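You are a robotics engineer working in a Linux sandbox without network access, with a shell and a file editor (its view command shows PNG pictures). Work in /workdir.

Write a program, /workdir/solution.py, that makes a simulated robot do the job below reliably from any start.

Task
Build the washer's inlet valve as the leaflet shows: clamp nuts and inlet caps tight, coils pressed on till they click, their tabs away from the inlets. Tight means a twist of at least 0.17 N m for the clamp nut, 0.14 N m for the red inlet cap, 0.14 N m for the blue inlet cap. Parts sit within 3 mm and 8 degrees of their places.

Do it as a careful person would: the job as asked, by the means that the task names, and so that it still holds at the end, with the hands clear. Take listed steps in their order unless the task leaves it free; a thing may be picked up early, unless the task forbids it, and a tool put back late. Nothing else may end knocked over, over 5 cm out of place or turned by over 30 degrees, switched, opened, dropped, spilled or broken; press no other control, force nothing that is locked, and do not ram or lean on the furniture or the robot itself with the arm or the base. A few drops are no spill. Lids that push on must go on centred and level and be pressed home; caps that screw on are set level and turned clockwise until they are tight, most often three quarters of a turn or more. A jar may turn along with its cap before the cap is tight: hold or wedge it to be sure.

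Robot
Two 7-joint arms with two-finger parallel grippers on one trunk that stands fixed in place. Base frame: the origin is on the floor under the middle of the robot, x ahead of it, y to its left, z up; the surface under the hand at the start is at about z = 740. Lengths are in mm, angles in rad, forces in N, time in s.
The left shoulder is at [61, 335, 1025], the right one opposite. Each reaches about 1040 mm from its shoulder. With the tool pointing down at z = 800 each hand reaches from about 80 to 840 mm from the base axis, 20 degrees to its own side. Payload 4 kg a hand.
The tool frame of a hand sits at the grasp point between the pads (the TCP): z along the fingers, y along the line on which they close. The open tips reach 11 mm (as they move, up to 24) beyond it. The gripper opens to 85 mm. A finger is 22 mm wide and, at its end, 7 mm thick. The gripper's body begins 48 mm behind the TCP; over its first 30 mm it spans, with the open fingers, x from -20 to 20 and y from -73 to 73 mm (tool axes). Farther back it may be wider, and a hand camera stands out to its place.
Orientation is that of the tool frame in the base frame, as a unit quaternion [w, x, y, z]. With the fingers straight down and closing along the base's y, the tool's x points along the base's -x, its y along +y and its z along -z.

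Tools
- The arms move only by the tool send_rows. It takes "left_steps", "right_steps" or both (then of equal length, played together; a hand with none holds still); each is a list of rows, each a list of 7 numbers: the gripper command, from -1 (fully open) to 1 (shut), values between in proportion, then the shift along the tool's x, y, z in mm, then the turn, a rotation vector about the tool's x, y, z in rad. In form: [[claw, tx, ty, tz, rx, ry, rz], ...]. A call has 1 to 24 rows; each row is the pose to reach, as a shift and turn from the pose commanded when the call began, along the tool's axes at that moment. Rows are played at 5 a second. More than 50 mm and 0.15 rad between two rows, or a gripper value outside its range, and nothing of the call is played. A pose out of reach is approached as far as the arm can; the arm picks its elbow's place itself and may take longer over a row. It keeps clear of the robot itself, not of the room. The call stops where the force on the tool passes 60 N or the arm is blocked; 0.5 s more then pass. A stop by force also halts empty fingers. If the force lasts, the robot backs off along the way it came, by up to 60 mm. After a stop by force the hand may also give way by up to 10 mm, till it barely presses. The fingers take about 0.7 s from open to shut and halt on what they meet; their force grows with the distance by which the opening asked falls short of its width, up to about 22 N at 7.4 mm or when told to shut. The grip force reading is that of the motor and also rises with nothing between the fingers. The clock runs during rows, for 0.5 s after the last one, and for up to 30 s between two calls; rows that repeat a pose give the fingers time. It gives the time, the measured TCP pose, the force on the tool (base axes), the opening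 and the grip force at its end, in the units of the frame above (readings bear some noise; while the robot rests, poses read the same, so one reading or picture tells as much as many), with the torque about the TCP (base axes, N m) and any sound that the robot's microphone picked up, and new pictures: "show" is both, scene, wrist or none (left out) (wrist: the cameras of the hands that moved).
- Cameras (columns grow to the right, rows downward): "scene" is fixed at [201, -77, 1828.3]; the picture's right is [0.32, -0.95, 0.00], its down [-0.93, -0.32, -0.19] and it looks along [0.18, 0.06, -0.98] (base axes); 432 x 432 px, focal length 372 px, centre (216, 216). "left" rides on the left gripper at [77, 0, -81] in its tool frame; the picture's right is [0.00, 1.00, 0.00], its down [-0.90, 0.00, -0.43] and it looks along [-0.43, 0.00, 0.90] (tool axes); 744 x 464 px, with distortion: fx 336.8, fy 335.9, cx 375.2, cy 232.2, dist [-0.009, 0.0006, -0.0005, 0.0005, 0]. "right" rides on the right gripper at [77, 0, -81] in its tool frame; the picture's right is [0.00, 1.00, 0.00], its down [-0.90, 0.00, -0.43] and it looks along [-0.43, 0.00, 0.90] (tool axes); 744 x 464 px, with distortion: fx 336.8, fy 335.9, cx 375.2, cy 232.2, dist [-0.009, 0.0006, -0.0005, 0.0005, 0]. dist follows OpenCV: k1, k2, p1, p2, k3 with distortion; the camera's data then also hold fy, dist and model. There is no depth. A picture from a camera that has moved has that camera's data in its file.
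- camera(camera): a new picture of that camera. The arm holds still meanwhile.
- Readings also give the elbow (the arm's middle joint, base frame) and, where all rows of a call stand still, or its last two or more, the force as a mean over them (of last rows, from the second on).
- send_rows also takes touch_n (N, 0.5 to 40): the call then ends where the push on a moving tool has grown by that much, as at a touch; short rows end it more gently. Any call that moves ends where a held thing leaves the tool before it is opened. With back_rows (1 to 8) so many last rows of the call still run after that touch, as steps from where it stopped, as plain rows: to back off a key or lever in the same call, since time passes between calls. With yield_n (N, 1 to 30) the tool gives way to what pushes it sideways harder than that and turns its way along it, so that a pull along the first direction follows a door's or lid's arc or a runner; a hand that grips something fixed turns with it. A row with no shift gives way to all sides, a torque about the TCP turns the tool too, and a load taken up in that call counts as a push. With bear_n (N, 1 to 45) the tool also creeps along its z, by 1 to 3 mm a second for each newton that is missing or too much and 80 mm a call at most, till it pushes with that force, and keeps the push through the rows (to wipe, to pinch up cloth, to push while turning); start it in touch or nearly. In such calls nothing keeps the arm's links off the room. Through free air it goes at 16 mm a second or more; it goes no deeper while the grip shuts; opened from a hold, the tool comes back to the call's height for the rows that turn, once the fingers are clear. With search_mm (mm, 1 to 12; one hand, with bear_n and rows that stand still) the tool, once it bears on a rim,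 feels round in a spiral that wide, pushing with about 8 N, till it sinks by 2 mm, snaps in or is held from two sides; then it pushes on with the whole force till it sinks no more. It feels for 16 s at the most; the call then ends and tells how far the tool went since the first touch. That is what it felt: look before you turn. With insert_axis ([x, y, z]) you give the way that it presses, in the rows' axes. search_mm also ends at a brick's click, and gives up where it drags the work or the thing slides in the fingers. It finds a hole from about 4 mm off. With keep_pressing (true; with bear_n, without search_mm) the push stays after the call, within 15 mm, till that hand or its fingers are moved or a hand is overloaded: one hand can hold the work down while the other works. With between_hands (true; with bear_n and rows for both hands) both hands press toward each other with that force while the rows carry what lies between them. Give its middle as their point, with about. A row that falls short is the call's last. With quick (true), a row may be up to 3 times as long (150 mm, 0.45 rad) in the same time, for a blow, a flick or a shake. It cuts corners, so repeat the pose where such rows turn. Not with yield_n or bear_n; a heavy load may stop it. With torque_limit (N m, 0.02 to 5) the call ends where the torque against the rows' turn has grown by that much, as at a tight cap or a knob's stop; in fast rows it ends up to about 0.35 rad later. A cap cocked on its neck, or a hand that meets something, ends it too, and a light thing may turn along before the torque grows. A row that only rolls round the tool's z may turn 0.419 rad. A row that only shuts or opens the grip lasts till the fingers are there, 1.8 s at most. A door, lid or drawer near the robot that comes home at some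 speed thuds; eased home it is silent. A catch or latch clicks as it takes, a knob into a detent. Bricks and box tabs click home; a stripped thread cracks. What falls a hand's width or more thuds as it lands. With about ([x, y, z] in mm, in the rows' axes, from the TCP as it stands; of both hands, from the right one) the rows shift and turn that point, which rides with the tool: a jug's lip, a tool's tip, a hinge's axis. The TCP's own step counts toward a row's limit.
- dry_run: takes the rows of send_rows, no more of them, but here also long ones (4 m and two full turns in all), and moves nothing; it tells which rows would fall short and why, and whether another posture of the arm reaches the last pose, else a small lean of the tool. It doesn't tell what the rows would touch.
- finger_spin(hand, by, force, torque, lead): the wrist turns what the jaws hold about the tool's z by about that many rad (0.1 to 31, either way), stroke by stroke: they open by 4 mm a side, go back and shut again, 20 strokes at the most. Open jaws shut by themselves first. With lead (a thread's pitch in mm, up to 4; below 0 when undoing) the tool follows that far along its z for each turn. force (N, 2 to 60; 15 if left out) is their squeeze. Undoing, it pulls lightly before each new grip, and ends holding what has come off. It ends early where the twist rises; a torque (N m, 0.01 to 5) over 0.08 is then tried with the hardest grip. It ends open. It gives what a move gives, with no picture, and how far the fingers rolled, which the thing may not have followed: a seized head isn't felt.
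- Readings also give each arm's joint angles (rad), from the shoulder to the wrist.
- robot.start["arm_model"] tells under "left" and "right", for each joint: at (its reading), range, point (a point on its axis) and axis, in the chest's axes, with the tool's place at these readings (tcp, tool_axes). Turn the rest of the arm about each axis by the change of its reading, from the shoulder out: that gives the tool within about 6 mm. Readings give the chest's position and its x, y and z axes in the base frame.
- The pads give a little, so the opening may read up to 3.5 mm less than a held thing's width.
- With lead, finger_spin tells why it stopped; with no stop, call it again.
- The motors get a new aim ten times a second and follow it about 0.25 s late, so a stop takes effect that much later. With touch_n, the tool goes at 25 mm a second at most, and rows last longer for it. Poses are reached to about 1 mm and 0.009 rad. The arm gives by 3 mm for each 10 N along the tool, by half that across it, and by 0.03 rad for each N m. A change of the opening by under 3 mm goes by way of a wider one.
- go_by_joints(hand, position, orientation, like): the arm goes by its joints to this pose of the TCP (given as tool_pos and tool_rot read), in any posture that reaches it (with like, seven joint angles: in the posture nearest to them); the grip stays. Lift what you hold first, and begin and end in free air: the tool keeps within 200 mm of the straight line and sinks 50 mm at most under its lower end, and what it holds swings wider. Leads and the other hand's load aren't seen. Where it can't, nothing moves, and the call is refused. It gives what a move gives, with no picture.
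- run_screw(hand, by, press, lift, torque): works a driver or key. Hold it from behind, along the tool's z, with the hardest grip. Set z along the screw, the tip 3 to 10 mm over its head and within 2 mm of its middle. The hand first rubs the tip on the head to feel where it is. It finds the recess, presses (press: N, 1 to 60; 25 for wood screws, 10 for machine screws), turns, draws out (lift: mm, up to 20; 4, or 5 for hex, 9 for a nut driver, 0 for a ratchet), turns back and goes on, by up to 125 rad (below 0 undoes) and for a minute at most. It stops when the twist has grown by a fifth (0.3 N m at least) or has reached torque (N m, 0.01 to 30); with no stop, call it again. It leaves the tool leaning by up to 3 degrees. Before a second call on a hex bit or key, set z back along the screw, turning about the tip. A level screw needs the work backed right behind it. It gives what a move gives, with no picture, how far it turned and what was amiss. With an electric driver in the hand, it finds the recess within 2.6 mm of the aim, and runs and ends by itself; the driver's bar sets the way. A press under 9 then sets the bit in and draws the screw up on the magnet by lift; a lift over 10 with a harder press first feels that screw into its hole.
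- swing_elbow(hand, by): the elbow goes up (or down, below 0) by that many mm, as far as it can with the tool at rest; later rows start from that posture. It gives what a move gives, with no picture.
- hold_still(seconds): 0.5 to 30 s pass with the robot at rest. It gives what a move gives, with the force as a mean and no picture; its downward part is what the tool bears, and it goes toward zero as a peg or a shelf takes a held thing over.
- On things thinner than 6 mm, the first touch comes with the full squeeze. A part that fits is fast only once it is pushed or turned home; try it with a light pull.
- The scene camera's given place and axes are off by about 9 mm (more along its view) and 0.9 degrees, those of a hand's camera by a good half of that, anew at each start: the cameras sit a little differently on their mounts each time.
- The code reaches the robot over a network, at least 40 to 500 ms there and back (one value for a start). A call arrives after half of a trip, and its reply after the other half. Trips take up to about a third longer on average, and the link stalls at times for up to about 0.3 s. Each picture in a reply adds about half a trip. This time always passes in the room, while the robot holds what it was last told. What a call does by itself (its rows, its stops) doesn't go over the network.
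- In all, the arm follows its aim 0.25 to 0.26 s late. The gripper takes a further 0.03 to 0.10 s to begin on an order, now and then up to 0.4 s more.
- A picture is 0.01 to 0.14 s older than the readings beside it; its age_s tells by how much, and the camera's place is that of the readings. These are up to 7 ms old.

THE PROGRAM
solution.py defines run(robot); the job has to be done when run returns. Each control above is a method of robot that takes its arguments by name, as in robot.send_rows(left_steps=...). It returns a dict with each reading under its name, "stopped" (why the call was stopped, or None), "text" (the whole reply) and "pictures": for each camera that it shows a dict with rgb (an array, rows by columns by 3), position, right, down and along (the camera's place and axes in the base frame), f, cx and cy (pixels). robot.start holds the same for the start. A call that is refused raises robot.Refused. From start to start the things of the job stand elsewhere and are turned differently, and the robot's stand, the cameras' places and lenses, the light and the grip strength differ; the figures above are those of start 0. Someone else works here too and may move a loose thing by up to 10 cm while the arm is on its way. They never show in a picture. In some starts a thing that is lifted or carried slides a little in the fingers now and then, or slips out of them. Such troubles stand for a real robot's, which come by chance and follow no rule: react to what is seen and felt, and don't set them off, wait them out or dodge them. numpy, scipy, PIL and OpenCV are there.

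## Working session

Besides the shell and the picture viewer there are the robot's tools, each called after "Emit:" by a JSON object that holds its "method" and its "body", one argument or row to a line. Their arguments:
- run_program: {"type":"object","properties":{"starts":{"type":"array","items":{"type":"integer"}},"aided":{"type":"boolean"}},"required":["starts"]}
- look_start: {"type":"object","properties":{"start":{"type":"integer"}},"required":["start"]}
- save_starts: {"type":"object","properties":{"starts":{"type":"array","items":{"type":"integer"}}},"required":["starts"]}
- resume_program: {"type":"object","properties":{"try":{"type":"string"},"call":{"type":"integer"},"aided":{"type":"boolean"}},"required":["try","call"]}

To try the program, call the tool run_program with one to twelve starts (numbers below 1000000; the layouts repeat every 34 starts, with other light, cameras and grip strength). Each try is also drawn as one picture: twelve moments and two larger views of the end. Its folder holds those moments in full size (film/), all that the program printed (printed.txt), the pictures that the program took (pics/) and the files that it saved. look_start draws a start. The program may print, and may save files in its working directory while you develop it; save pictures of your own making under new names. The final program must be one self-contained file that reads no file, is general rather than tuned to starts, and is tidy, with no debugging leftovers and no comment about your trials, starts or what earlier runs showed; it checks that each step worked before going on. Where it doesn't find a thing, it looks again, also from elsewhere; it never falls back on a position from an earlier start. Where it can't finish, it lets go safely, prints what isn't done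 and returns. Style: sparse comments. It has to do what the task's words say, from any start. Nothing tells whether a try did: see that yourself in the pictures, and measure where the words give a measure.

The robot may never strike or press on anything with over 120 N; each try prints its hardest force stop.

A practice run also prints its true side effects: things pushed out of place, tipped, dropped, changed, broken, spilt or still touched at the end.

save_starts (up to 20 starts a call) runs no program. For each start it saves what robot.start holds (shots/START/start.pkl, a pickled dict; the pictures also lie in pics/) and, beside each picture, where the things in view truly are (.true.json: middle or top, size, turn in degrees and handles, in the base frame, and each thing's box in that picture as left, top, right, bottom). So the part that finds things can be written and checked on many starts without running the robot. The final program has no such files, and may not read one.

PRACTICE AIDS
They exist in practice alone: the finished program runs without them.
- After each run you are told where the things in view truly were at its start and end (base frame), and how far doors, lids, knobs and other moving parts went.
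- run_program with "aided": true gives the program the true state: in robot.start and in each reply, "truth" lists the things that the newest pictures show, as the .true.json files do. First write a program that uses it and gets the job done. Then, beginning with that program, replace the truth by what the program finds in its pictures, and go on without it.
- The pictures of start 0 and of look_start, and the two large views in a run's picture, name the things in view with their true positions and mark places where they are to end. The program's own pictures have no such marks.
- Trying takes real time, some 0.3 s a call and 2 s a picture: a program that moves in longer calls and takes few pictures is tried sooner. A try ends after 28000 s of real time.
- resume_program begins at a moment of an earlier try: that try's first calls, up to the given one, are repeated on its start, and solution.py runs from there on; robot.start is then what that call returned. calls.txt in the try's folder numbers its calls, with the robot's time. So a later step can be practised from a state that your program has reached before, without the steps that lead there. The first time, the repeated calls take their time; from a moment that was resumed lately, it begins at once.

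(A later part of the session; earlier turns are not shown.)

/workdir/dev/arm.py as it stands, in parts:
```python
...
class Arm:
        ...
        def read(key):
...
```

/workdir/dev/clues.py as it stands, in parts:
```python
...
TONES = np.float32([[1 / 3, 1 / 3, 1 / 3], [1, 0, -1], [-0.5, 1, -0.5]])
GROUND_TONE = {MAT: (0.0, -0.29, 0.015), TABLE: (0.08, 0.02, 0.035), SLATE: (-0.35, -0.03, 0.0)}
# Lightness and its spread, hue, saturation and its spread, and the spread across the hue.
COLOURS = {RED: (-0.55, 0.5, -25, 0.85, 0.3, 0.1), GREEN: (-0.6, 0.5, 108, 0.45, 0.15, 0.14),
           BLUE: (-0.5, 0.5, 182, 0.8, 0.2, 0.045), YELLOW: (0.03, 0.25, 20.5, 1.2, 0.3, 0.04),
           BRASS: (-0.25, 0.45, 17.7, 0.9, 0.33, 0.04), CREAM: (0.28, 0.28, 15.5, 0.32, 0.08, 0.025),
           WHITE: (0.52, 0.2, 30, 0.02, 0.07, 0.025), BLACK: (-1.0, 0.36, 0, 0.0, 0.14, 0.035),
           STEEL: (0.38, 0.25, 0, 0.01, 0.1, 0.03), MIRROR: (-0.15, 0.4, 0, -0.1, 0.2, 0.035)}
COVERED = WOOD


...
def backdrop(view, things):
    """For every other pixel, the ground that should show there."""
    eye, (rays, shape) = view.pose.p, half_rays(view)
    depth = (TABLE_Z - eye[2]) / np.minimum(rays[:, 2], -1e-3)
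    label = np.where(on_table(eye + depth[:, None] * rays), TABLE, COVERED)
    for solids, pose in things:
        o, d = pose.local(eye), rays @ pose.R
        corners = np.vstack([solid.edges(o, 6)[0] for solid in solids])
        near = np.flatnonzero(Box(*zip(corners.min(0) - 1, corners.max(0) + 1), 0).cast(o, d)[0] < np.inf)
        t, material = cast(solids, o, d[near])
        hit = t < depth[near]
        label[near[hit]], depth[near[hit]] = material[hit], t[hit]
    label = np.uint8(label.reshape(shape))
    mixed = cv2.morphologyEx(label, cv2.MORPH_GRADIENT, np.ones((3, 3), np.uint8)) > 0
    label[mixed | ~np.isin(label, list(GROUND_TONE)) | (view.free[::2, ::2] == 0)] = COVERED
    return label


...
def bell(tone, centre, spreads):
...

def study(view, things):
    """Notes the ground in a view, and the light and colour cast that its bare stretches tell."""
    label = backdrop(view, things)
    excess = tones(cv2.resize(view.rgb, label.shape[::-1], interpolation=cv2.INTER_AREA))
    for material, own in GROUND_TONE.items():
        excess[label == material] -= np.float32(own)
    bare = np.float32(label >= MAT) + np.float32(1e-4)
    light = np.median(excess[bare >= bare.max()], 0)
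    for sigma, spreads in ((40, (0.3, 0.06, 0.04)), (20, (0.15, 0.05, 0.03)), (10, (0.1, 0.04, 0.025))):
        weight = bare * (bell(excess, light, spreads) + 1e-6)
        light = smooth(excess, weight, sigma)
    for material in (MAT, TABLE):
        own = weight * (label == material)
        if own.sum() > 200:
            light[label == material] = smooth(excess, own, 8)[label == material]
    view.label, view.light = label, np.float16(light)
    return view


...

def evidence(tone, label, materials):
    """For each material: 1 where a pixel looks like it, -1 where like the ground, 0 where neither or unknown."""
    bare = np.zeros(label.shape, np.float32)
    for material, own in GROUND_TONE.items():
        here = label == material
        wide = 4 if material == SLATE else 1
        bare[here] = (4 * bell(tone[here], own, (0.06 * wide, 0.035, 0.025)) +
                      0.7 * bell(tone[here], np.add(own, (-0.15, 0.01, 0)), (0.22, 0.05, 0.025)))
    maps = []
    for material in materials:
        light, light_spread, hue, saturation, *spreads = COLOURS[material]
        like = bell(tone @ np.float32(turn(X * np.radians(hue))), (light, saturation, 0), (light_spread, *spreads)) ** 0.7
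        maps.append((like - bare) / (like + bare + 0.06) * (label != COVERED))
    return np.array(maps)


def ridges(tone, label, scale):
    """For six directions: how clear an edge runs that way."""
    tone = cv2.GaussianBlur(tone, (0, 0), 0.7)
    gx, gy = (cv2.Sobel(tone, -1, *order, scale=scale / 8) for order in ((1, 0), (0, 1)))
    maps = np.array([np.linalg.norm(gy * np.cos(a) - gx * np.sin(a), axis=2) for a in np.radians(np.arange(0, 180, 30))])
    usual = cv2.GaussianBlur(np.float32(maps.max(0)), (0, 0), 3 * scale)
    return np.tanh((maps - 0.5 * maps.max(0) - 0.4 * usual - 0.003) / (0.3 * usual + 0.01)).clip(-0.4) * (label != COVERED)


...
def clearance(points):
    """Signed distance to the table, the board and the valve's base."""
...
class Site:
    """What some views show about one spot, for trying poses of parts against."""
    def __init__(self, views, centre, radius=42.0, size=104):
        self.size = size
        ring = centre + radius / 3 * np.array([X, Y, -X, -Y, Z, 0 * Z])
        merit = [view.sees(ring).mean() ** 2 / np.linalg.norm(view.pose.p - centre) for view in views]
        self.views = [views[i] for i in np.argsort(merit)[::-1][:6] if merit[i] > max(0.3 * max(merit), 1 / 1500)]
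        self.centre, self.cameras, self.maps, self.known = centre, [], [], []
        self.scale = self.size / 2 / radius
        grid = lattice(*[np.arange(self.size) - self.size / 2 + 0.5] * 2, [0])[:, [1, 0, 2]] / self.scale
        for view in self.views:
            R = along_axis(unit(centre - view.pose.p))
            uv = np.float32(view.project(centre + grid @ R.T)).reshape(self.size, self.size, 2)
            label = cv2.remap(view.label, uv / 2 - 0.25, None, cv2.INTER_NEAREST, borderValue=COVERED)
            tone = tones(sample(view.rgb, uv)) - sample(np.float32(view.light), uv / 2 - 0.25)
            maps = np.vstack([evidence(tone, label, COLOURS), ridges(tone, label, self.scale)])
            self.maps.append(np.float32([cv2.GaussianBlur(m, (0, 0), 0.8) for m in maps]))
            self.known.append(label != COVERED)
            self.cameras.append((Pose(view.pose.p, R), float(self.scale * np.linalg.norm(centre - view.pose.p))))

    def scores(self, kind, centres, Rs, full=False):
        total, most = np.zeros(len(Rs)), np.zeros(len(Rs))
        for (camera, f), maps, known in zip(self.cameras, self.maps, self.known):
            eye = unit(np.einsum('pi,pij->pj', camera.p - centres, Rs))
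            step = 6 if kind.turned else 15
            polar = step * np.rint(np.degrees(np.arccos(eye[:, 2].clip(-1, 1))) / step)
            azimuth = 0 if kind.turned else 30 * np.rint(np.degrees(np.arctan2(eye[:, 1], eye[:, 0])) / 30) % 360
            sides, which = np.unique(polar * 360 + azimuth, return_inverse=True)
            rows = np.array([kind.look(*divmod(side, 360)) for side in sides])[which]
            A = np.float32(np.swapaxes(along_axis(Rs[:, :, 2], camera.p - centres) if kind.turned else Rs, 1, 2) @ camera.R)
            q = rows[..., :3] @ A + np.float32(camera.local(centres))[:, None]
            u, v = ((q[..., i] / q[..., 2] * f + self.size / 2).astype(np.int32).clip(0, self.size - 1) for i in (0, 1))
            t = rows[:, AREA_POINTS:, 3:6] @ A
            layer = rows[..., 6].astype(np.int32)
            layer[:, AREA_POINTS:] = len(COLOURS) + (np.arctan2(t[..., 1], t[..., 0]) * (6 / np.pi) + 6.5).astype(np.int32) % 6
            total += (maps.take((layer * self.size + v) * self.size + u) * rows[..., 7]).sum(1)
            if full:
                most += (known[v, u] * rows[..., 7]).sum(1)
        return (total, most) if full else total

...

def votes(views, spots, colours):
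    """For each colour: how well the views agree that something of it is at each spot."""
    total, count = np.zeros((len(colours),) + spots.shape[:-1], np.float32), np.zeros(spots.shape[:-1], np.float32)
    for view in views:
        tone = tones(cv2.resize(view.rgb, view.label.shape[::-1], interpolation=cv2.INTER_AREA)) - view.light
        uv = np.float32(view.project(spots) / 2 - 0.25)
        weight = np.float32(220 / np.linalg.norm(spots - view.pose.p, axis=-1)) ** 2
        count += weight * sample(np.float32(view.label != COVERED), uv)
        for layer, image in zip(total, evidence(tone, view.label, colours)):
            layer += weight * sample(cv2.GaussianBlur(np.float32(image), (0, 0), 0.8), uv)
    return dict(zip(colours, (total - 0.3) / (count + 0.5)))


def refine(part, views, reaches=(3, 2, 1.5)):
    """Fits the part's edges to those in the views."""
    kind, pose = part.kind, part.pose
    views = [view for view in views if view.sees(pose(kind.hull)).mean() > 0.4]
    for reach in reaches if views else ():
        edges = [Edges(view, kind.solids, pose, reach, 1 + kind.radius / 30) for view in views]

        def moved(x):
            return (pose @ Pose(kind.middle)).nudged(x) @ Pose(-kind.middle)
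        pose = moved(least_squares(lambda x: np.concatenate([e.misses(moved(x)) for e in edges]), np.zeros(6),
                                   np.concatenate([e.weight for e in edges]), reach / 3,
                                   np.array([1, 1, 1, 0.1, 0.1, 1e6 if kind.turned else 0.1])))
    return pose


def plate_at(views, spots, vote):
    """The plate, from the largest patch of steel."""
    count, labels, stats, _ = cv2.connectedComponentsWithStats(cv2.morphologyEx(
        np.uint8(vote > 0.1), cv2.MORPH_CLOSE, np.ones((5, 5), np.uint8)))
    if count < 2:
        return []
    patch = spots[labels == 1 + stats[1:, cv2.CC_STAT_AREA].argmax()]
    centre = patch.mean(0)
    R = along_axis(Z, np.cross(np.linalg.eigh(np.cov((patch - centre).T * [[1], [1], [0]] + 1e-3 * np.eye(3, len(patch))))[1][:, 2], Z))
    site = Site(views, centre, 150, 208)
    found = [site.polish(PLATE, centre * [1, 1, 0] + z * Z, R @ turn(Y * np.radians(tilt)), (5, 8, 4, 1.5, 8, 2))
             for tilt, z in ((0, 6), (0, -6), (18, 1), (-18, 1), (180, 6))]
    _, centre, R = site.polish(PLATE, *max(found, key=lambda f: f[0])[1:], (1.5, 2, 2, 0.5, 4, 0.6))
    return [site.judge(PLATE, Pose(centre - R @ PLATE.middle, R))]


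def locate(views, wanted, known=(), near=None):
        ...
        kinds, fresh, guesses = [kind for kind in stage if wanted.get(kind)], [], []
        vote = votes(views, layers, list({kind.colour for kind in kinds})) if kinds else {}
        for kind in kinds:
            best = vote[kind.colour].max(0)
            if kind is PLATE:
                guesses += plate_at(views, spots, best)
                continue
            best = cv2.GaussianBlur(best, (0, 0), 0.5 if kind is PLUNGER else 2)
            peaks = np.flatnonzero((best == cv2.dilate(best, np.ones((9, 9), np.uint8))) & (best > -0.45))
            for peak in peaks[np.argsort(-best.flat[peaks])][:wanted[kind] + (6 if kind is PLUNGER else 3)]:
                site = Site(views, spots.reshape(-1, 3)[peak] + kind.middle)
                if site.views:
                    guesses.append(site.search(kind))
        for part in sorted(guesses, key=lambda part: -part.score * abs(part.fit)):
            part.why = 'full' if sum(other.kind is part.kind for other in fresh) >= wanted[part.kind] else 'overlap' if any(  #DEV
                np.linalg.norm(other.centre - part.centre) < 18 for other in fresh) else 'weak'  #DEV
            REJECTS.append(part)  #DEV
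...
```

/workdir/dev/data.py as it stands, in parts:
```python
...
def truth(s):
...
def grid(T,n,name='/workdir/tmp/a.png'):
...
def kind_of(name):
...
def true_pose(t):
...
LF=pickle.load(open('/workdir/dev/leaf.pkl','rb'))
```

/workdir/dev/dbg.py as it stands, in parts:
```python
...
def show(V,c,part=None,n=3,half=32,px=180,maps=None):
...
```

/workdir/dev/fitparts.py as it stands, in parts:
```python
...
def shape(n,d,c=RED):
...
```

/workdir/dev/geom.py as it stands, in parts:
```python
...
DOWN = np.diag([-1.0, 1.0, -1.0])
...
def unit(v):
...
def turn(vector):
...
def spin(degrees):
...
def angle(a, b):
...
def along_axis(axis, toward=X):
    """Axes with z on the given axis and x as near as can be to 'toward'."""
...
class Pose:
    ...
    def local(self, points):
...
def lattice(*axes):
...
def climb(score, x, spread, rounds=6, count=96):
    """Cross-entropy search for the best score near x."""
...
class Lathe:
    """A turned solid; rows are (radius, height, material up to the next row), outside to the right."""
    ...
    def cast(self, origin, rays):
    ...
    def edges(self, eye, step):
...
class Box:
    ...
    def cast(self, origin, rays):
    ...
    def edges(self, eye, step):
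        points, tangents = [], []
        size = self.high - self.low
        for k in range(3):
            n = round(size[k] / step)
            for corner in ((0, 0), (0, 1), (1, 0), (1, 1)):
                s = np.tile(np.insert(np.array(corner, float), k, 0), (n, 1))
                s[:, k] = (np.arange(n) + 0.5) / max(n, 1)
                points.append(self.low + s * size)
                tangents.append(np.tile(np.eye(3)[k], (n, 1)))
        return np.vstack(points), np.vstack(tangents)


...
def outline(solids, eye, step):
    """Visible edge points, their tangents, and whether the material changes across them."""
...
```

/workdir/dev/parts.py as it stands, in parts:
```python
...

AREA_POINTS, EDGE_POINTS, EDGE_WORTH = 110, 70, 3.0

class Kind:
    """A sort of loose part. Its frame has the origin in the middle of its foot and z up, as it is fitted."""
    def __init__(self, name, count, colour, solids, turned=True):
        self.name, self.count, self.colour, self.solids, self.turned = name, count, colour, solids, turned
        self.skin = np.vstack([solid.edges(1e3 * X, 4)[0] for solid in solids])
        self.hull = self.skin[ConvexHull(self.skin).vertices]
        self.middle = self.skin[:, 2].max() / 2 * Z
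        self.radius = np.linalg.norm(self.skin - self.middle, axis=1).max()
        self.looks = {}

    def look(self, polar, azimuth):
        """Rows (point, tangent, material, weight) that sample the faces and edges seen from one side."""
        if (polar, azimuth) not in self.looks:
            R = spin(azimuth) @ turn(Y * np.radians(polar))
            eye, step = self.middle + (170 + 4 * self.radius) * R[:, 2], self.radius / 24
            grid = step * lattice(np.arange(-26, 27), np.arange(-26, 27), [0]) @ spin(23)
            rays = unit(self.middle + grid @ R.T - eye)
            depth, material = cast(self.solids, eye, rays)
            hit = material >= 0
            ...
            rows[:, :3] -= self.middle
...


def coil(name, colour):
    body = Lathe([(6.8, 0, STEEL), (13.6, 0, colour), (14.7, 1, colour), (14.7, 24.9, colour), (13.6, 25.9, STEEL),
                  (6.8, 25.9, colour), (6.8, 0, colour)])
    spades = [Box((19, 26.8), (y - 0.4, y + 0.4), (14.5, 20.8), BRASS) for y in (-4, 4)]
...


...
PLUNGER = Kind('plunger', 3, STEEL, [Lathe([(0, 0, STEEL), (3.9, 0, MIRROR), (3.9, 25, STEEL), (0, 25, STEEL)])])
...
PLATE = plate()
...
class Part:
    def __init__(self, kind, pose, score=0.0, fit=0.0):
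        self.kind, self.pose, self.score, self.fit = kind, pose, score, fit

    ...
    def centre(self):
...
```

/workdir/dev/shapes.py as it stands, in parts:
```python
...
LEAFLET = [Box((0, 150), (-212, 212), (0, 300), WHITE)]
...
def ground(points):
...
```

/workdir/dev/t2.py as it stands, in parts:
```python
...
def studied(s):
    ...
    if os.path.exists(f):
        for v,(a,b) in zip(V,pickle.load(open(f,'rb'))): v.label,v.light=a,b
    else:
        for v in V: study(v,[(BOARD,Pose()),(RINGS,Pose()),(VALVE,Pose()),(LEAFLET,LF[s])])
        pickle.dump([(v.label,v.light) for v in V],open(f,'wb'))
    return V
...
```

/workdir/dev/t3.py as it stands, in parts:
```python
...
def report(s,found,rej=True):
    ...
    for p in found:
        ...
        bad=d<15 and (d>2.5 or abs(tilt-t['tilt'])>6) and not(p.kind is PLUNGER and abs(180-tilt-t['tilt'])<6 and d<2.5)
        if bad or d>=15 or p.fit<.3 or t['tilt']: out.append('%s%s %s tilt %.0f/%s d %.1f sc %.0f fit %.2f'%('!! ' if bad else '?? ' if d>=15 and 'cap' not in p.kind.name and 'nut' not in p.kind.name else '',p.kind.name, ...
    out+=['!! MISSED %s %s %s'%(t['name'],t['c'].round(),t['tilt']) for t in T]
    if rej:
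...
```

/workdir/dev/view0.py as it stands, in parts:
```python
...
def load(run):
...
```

View /workdir/tmp/a.png

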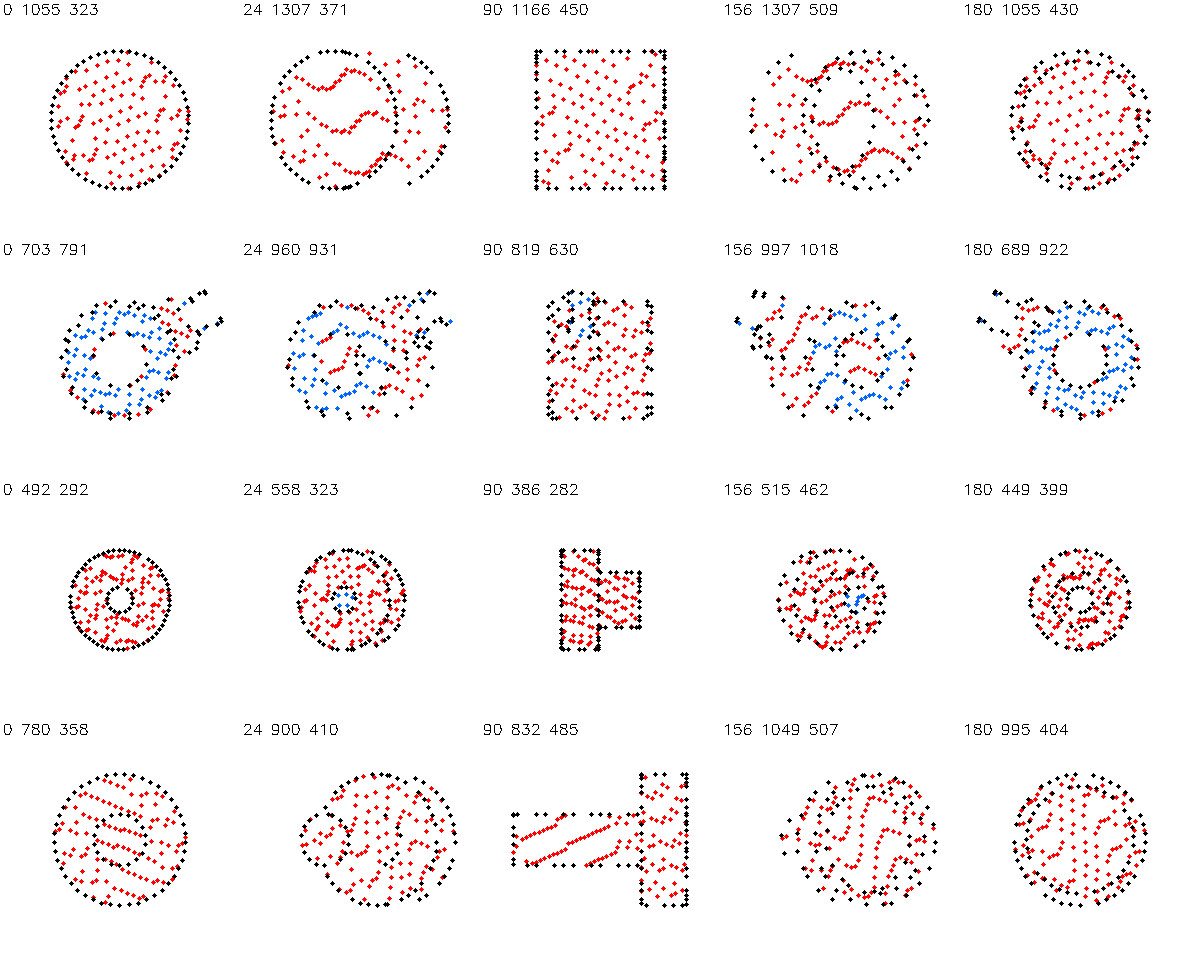

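```bash
cd /workdir/dev; python3 - <<'E'
s=open('geom.py').read()
s=s.replace('''            for corner in ((0, 0), (0, 1), (1, 0), (1, 1)):
                s = np.tile(np.insert(np.array(corner, float), k, 0), (n, 1))
''','''            for corner in lattice(*[(0, 1) if width > 1 else [0.5] for width in np.delete(size, k)]):
                s = np.tile(np.insert(corner, k, 0), (n, 1))
''')
open('geom.py','w').write(s)
s=open('parts.py').read()
a=s.index('    def look('); b=s.index('def coil(')
s=s[:a]+'''    def samples(self, eye, faces, edges):
        """Rows (point, tangent, material, weight) that sample the faces and then the edges seen from the eye."""
        R, count = along_axis(unit(self.middle - eye)), 200
        for _ in range(2):
            k = np.arange(count) + 0.5
            disc = 1.05 * self.radius * np.sqrt(k / count)[:, None] * np.c_[np.cos(2.39996 * k), np.sin(2.39996 * k), 0 * k]
            rays = unit(self.middle + disc @ R.T - eye)
            depth, material = cast(self.solids, eye, rays)
            hit, area = material >= 0, np.pi * (1.05 * self.radius) ** 2 / count
            count = int(count * faces / max(hit.sum(), 4))
        points, tangents, marked = outline(self.solids, eye, self.radius * 8 / edges)
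        length = self.radius * 8 / edges * np.linalg.norm(np.cross(tangents, R[:, 2]), axis=1)
        rows = [np.c_[eye + depth[hit, None] * rays[hit], 0 * rays[hit], material[hit], np.full(hit.sum(), area)],
                np.c_[points, tangents, 0 * length, EDGE_WORTH * length * (0.5 + 0.5 * marked)]]
        rows = np.vstack([some[np.linspace(0, len(some) - 1, n).round().astype(int)] * np.r_[np.ones(7), len(some) / n]
                          for some, n in zip(rows, (faces, edges))])
        rows[:, :3] -= self.middle
        return np.float32(rows)

    def look(self, polar, azimuth):
        if (polar, azimuth) not in self.looks:
            eye = self.middle + (170 + 4 * self.radius) * (spin(azimuth) @ turn(Y * np.radians(polar)))[:, 2]
            self.looks[polar, azimuth] = self.samples(eye, *[90 if self.turned else 150] * 2)
        return self.looks[polar, azimuth]


'''+s[b:]
s=s.replace("AREA_POINTS, EDGE_POINTS, EDGE_WORTH = 110, 70, 3.0","EDGE_WORTH = 4.0")
s=s.replace('''    body = Lathe([(6.8, 0, STEEL), (13.6, 0, colour), (14.7, 1, colour), (14.7, 24.9, colour), (13.6, 25.9, STEEL),
                  (6.8, 25.9, colour), (6.8, 0, colour)])''','''    body = Lathe([(6.8, 0, STEEL), (14.7, 0, colour), (14.7, 25.9, STEEL), (6.8, 25.9, colour), (6.8, 0, colour)])''')
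open('parts.py','w').write(s)

s=open('clues.py').read()
s=s.replace("COVERED = WOOD\n","COVERED, SEAM = WHITE, WOOD\n")
s=s.replace(", SLATE: (-0.35, -0.03, 0.0)}","}")
s=s.replace('''    mixed = cv2.morphologyEx(label, cv2.MORPH_GRADIENT, np.ones((3, 3), np.uint8)) > 0
    label[mixed | ~np.isin(label, list(GROUND_TONE)) | (view.free[::2, ::2] == 0)] = COVERED
''','''    covered = cv2.dilate(np.uint8((label < SLATE) | (view.free[::2, ::2] == 0)), np.ones((3, 3), np.uint8))
    label[cv2.morphologyEx(label, cv2.MORPH_GRADIENT, np.ones((3, 3), np.uint8)) > 0] = SEAM
    label[covered > 0] = COVERED
''')
s=s.replace('''    view.label, view.light = label, np.float16(light)
''','''    view.label, view.light = label, np.float16(light)
    view.slate = np.median((excess - light)[label == SLATE], 0) if (label == SLATE).any() else np.zeros(3)
''')
s=s.replace('''def evidence(tone, label, materials):''','''def evidence(tone, label, slate, materials):''')
s=s.replace('''        wide = 4 if material == SLATE else 1
        bare[here] = (4 * bell(tone[here], own, (0.06 * wide, 0.035, 0.025)) +
                      0.7 * bell(tone[here], np.add(own, (-0.15, 0.01, 0)), (0.22, 0.05, 0.025)))
''','''        bare[here] = (4 * bell(tone[here], own, (0.06, 0.035, 0.025)) +
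                      0.7 * bell(tone[here], np.add(own, (-0.15, 0.01, 0)), (0.22, 0.05, 0.025)))
    bare[label == SLATE] = 3 * bell(tone[label == SLATE], slate - (0.1, 0, 0), (0.25, 0.07, 0.03))
    bare[label == SEAM] = 1.5 * bell(tone[label == SEAM], (0, 0.05, 0.04), (0.3, 0.25, 0.05))
''')
s=s.replace("evidence(tone, label, COLOURS)","evidence(tone, label, view.slate, COLOURS)").replace("evidence(tone, view.label, colours)","evidence(tone, view.label, view.slate, colours)")
s=s.replace(".clip(-0.4) * (label != COVERED)",".clip(-0.4) * (label != COVERED) * (label != SEAM)")
a=s.index('    def scores('); b=s.index('def votes(')
s=s[:a]+'''    def read(self, index, rows, centres, Rs):
        """What one view tells of sample rows at many poses, and where in it they fall."""
        camera, f = self.cameras[index]
        A = np.float32(np.swapaxes(Rs, 1, 2) @ camera.R)
        q = rows[..., :3] @ A + np.float32(camera.local(centres))[:, None]
        u, v = ((q[..., i] / q[..., 2] * f + self.size / 2).astype(np.int32).clip(0, self.size - 1) for i in (0, 1))
        layer, half = rows[..., 6].astype(np.int32), rows.shape[1] // 2
        t = rows[:, half:, 3:6] @ A
        layer[:, half:] = len(COLOURS) + (np.arctan2(t[..., 1], t[..., 0]) * (6 / np.pi) + 6.5).astype(np.int32) % 6
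        return (self.maps[index].take((layer * self.size + v) * self.size + u) * rows[..., 7]).sum(1), (v, u)

    def scores(self, kind, centres, Rs):
        total = 0
        for index, (camera, _) in enumerate(self.cameras):
            eye = unit(np.einsum('pi,pij->pj', camera.p - centres, Rs))
            step = 6 if kind.turned else 15
            polar = step * np.rint(np.degrees(np.arccos(eye[:, 2].clip(-1, 1))) / step)
            azimuth = 0 if kind.turned else 30 * np.rint(np.degrees(np.arctan2(eye[:, 1], eye[:, 0])) / 30) % 360
            sides, which = np.unique(polar * 360 + azimuth, return_inverse=True)
            rows = np.array([kind.look(*divmod(side, 360)) for side in sides])[which]
            total += self.read(index, rows, centres, along_axis(Rs[:, :, 2], camera.p - centres) if kind.turned else Rs)[0]
        return total

    def polish(self, kind, centre, R, spread):
        def poses(x):
            return centre + x[:, :3], R @ Rotation.from_rotvec(np.radians(x[:, 3:])).as_matrix()
        x, score = climb(lambda x: grounded(kind, self.scores(kind, *poses(x)), *poses(x)), np.zeros(6), spread, 5, 48)
        return score, *(a[0] for a in poses(x[None]))

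    def judge(self, kind, pose, reaches=(3, 2)):
        """The part at about this pose, fitted to its edges and scored closely."""
        pose = refine(kind, pose, self.views, reaches)
        place, total, most = (pose(kind.middle)[None], pose.R[None]), 0, 20
        for index, view in enumerate(self.views):
            rows = kind.samples(pose.local(view.pose.p), 400, 400)[None]
            score, pixels = self.read(index, rows, *place)
            total, most = total + score, most + (self.known[index][pixels] * rows[..., 7]).sum()
        total = grounded(kind, total, *place)[0]
        return Part(kind, pose, total / len(self.views), total / most)

    def search(self, kind):
        """The part of this kind that fits best here."""
        axes = [(0, 0), (180, 0)] + [(tilt, yaw) for tilt in (25, 50, 75, 90, 107, 140) for yaw in range(0, 360, 30)]
        turns = np.array([spin(yaw) @ turn(Y * np.radians(tilt)) for tilt, yaw in axes])
        lift = -((kind.hull - kind.middle) @ turns[:, 2].T).min(0)
        spots = self.centre + lattice(*[np.arange(-2, 3) * kind.radius / 5] * 2, [0])
        spots[:, 2] = ground(spots)
        spots = np.vstack([spots, spots[spots[:, 2] > spots[:, 2].min()] * [1, 1, 0] + spots[:, 2].min() * Z])
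        rough = np.array([self.scores(kind.body, spots + h * Z, np.tile(R, (len(spots), 1, 1))) for R, h in zip(turns, lift)])
        seeds, spread = [0], np.array([2, 2, 2.5, 8, 8, 0])
        for i in np.argsort(-rough.max(1)):
            if len(seeds) < 6 and all(angle(turns[i, :, 2], turns[j, :, 2]) > 20 + 20 * (j > 0) for j in seeds):
                seeds.append(i)
        found = [self.polish(kind.body, spots[rough[i].argmax()] + lift[i] * Z, turns[i], spread) for i in seeds]
        found.sort(key=lambda f: -f[0])
        best = max((self.judge(kind.body, centred(kind, centre, R)) for _, centre, R in found[:3]), key=lambda part: part.score)
        parts = [best] if kind.turned else []
        for flip in (DOWN,) if kind.turned else (DOWN, np.eye(3)):
            rolls = np.array([best.pose.R @ flip @ spin(roll) for roll in range(0, 1 if kind.turned else 360, 10)])
            R = rolls[self.scores(kind, np.tile(best.centre, (len(rolls), 1)), rolls).argmax()]
            parts.append(self.judge(kind, centred(kind, *self.polish(kind, best.centre, R, spread / 3)[1:])))
        parts.sort(key=lambda part: -part.score)
        parts[0].lead = parts[0].score - parts[1].score
        return parts[0]


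def centred(kind, centre, R):
    return Pose(centre - R @ kind.middle, R)


def grounded(kind, scores, centres, Rs):
    """Scores, less a share for parts that hover over the ground or sink into it."""
    gap = clearance(centres[:, None] + (kind.hull - kind.middle) @ np.swapaxes(Rs, 1, 2)).min(1)
    return scores - np.abs(scores) * 0.03 * (np.abs(gap) - 1).clip(0, 15)


'''+s[b:]
s=s.replace('''def refine(part, views, reaches=(3, 2, 1.5)):
    """Fits the part's edges to those in the views."""
    kind, pose = part.kind, part.pose
''','''def refine(kind, pose, views, reaches):
    """Fits a part's edges to those in the views."""
''').replace("site.judge(PLATE, Pose(centre - R @ PLATE.middle, R))","site.judge(PLATE, centred(PLATE, centre, R), (4, 3, 2))").replace("(best > -0.45)","(best > (-0.6 if kind is PLUNGER else -0.15))")
open('clues.py','w').write(s)
s=open('parts.py').read()
s=s.replace("        self.looks = {}\n","        self.looks, self.body = {}, self if turned or len(solids) > 4 else Kind(name, count, colour, solids[:1])\n")
s=s.replace("self.kind, self.pose, self.score, self.fit = kind, pose, score, fit","self.kind, self.pose, self.score, self.fit, self.lead = kind, pose, score, fit, 0.0")
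s=s.replace("solid.edges(1e3 * X, 4)[0]","solid.edges(1e3 * X, 5)[0]")
open('parts.py','w').write(s)
s=open('t2.py').read()
s=s.replace("for v,(a,b) in zip(V,pickle.load(open(f,'rb'))): v.label,v.light=a,b","for v,a in zip(V,pickle.load(open(f,'rb'))): v.label,v.light,v.slate=a").replace("(v.label,v.light)","(v.label,v.light,v.slate)").replace("(LEAFLET,LF[s])","([Box((-7,150),(-219,219),(-5,300),WHITE)],LF[s])")
open('t2.py','w').write(s)
s=open('t3.py').read()
s=s.replace("fit %.2f'%('!!","fit %.2f lead %.0f'%('!!").replace("p.score,p.fit))\n    out+=","p.score,p.fit,p.lead))\n    out+=")
open('t3.py','w').write(s)
E
rm ../tmp/st*.pkl; python3 t3.py 19 33 > /tmp/o1 2>&1 & python3 t3.py 28 7 > /tmp/o2 2>&1; wait; cat /tmp/o1 /tmp/o2
```

```text
== 19 19 29s
red inlet cap [ -66. -228.   16.] tilt 1/- d 99.0 sc 1505 fit 0.85 lead 3
plunger guide [-95. 408.   0.] tilt 106/107 d 0.8 sc 1292 fit 0.71 lead 1156
blue inlet cap [-165. -371.    9.] tilt 158/- d 99.0 sc 1137 fit 0.69 lead 8
!! blue coil [ -55. -310.   14.] tilt 180/0 d 1.0 sc 925 fit 0.52 lead 32
clamp nut [-193. -200.   11.] tilt 5/- d 99.0 sc 634 fit 0.67 lead 204
!! red coil [ 101. -251.   14.] tilt 180/0 d 12.2 sc 711 fit 0.52 lead 10
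green coil [-209. -136.    9.] tilt 36/36 d 0.1 sc 640 fit 0.57 lead 63
diaphragm [112. 131.  -0.] tilt 52/49 d 0.4 sc 386 fit 0.50 lead 67
diaphragm [-206.  312.   -0.] tilt 41/40 d 0.4 sc 362 fit 0.44 lead 63
diaphragm [-17. 362.  -0.] tilt 88/90 d 0.7 sc 309 fit 0.43 lead 85
filter screen [-220.   60.   -1.] tilt 78/77 d 0.0 sc 200 fit 0.31 lead 157
?? plunger [ 283. -382.   -5.] tilt 101/- d 99.0 sc 95 fit 0.60 lead 1
plunger [-38. 279.  11.] tilt 179/0 d 1.0 sc 106 fit 0.29 lead 1
plunger [-50. 222.  11.] tilt 177/0 d 0.9 sc 102 fit 0.27 lead 3
!! MISSED steel plunger [142.  44.   0.] 0
false: plunger [142.  44.] 0.24, plunger [ 285. -361.] 0.23
== 33 19 26s
red inlet cap [  59. -231.   16.] tilt 3/- d 99.0 sc 1518 fit 0.84 lead 13
blue inlet cap [  92. -377.    4.] tilt 179/- d 99.0 sc 1409 fit 0.75 lead 1
!! red coil [-176. -319.   14.] tilt 180/0 d 2.9 sc 1056 fit 0.58 lead 6
clamp nut [  95. -321.   10.] tilt 3/- d 99.0 sc 647 fit 0.64 lead 247
green coil [ 134. -193.    1.] tilt 86/90 d 0.6 sc 902 fit 0.46 lead 451
!! filter screen [-206.  -45.    2.] tilt 13/0 d 1.6 sc 509 fit 0.56 lead 266
!! blue coil [ -27. -372.    2.] tilt 180/0 d 0.8 sc 602 fit 0.37 lead 21
false: plunger [ 132. -183.] 0.30, plunger [ -21. -362.] 0.16
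== 28 18 31s
red inlet cap [  89. -398.    4.] tilt 1/- d 99.0 sc 1436 fit 0.82 lead 12
blue inlet cap [  64. -177.   15.] tilt 1/- d 99.0 sc 1431 fit 0.82 lead 2
!! green coil [-153. -121.   14.] tilt 179/0 d 2.6 sc 1227 fit 0.67 lead 14
clamp nut [-149. -374.   -2.] tilt 5/- d 66.3 sc 673 fit 0.75 lead 205
plunger guide [-215.  136.   15.] tilt 27/28 d 0.7 sc 537 fit 0.56 lead 392
?? plunger guide [142. 150.  15.] tilt 26/- d 24.1 sc 569 fit 0.45 lead 398
plunger [ 91. 299.  12.] tilt 178/0 d 0.6 sc 101 fit 0.28 lead 1
plunger [151. 206.  -1.] tilt 2/0 d 1.0 sc 90 fit 0.24 lead 1
plunger [ 35. 369.  -1.] tilt 1/0 d 1.0 sc 55 fit 0.15 lead 1
!! MISSED plunger guide [160. 147.   0.] 107
!! MISSED clamp nut [-214. -363.   -2.] 0
false: clamp nut [148. 149.] 0.45, filter screen [-216. -364.] 0.44
== 7 19 27s
retainer plate [-193.   69.    0.] tilt 21/18 d 0.4 sc 4392 fit 0.49 lead 0
red inlet cap [-125.   11.   15.] tilt 0/- d 99.0 sc 1436 fit 0.85 lead 50
blue inlet cap [-166. -346.   16.] tilt 2/- d 99.0 sc 1304 fit 0.78 lead 26
clamp nut [130.  24.  -2.] tilt 4/- d 99.0 sc 749 fit 0.73 lead 250
?? plunger guide [138. 138.  17.] tilt 28/- d 26.7 sc 712 fit 0.49 lead 494
diaphragm [112. -32.   0.] tilt 49/48 d 0.7 sc 450 fit 0.43 lead 127
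clamp nut [147. 140.  -2.] tilt 66/- d 99.0 sc 383 fit 0.47 lead 113
plunger [112.  71.  -2.] tilt 176/0 d 1.7 sc 66 fit 0.21 lead 0
plunger [136. 329.   1.] tilt 1/0 d 1.0 sc 56 fit 0.18 lead 2
!! MISSED plunger guide [159. 137.   0.] 107
!! MISSED clamp nut [-220. -360.   -2.] 0
false: plunger [-236.   23.] 0.48, plunger [171. 137.] 0.22
```

```bash
cd /workdir/dev; cat > /tmp/t.py <<'E'
from dbg import *
T=[]
for s,name in ((19,'blue solenoid coil'),(28,'green solenoid coil'),(19,'red solenoid coil')):
    V=studied(s); t=[t for t in truth(s) if t['name']==name][0]; k=kind_of(name); p=true_pose(t); site=Site(V,p(k.middle))
    a=site.judge(k,p); f=min(found(s),key=lambda q:np.linalg.norm(q.centre-a.centre)); b=site.judge(k,f.pose); print(a.score,b.score,k.hull.shape,k.middle)
    T+=show(V,a.centre,a,px=250,half=28)+show(V,a.centre,b,px=250,half=28)
V=studied(28)
T+=show(V,(89,-398,4),px=250)+show(V,(64,-177,15),px=250)
V=studied(7)
T+=show(V,(159,137,0),px=250,half=40)+show(V,(-236,23,0),px=250)
grid(T,6)
E
python3 -c "exec(open('/tmp/t.py').read())"
```

```text
900.0713704427084 925.6840006510416 (46, 3) [ 0.    0.   12.95]
1218.4376627604167 1226.7858072916667 (46, 3) [ 0.    0.   12.95]
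841.416259765625 857.6162230347567 (46, 3) [ 0.    0.   12.95]
```

View /workdir/tmp/a.png

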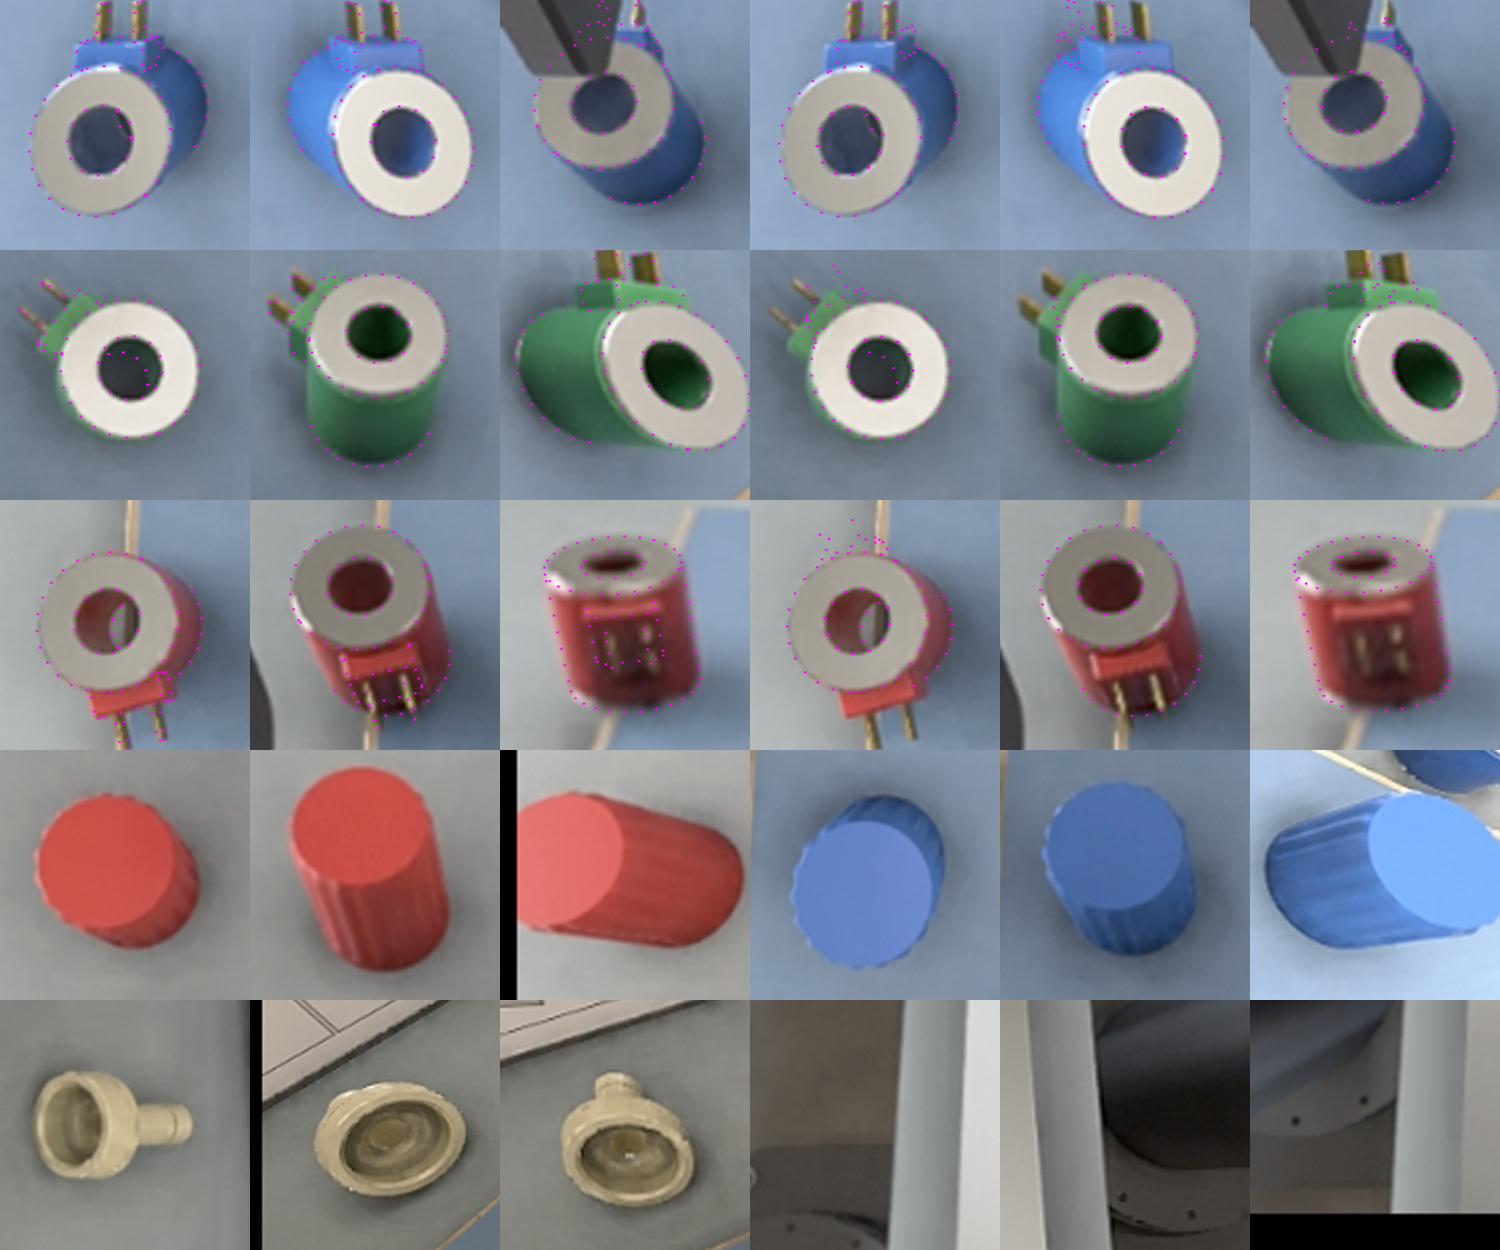

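```bash
cd /workdir/dev; cat > /tmp/t.py <<'E'
from dbg import *
T=[]
def dissect(site,part,n=3):
    k,pose=part.kind,part.pose; out=[]
    for i,v in enumerate(site.views):
        rows=k.samples(pose.local(v.pose.p),400,400)[None]; vals=[]
        sc,(vv,uu)=site.read(i,rows,part.centre[None],pose.R[None])
        cam=site.cameras[i][0]; t=rows[0,400:,3:6]@pose.R.T@cam.R; lay=rows[0,:,6].astype(int); lay[400:]=10+(np.arctan2(t[:,1],t[:,0])*6/np.pi+6.5).astype(int)%6
        e=site.maps[i][lay,vv[0],uu[0]]; w=rows[0,:,7]
        print('  %.0f faces %.0f/%.0f edges %.0f/%.0f'%(sc[0],(e*w)[:400].sum(),w[:400].sum(),(e*w)[400:].sum(),w[400:].sum()),end=';')
        if i<n:
            im=cv2.resize(np.dstack([np.uint8((site.maps[i][10:].max(0)+1)*100)]*3),None,fx=5,fy=5,interpolation=0)
            for a,b,c in zip(uu[0,400:],vv[0,400:],e[400:]): cv2.circle(im,(int(a*5+2),int(b*5+2)),2,(0,int(127+127*c),int(127-127*c)),-1)
            out.append(im[90:-90,90:-90])
    print(); return out
for s,name in ((19,'blue solenoid coil'),(19,'red solenoid coil')):
    V=studied(s); t=[t for t in truth(s) if t['name']==name][0]; k=kind_of(name); p=true_pose(t); site=Site(V,p(k.middle))
    a=site.judge(k,p); f=min(found(s),key=lambda q:np.linalg.norm(q.centre-a.centre)); b=site.judge(k,f.pose)
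    T+=dissect(site,a,2)+dissect(site,b,2)
V=studied(28); f=[p for p in found(28) if p.kind is RED_CAP][0]; site=Site(V,f.centre)
T+=dissect(site,f,2)+dissect(site,site.judge(RED_CAP,centred(RED_CAP,f.centre,f.pose.R@DOWN)),2)
grid(T,4)
E
python3 -c "exec(open('/tmp/t.py').read())"
```

```text
  1283 faces 729/1051 edges 554/945;  1360 faces 790/1072 edges 569/900;  897 faces 513/1046 edges 384/829;  1005 faces 598/1077 edges 406/849;  453 faces 348/950 edges 105/709;  403 faces 313/960 edges 90/710;
  1356 faces 701/1051 edges 655/1046;  1282 faces 714/1090 edges 568/1026;  941 faces 497/983 edges 444/891;  1049 faces 586/1059 edges 463/980;  481 faces 333/946 edges 148/831;  444 faces 303/952 edges 141/833;
  850 faces 394/943 edges 456/981;  809 faces 488/1007 edges 322/798;  865 faces 599/977 edges 267/878;
  739 faces 284/891 edges 456/1015;  906 faces 495/994 edges 412/798;  929 faces 616/964 edges 313/838;
  1475 faces 1108/1249 edges 367/496;  1640 faces 1283/1434 edges 357/489;  1387 faces 1175/1437 edges 212/473;  1246 faces 1067/1325 edges 180/625;
  1431 faces 1093/1224 edges 338/753;  1648 faces 1272/1416 edges 376/702;  1399 faces 1172/1439 edges 228/642;  1248 faces 1067/1346 edges 182/757;
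```

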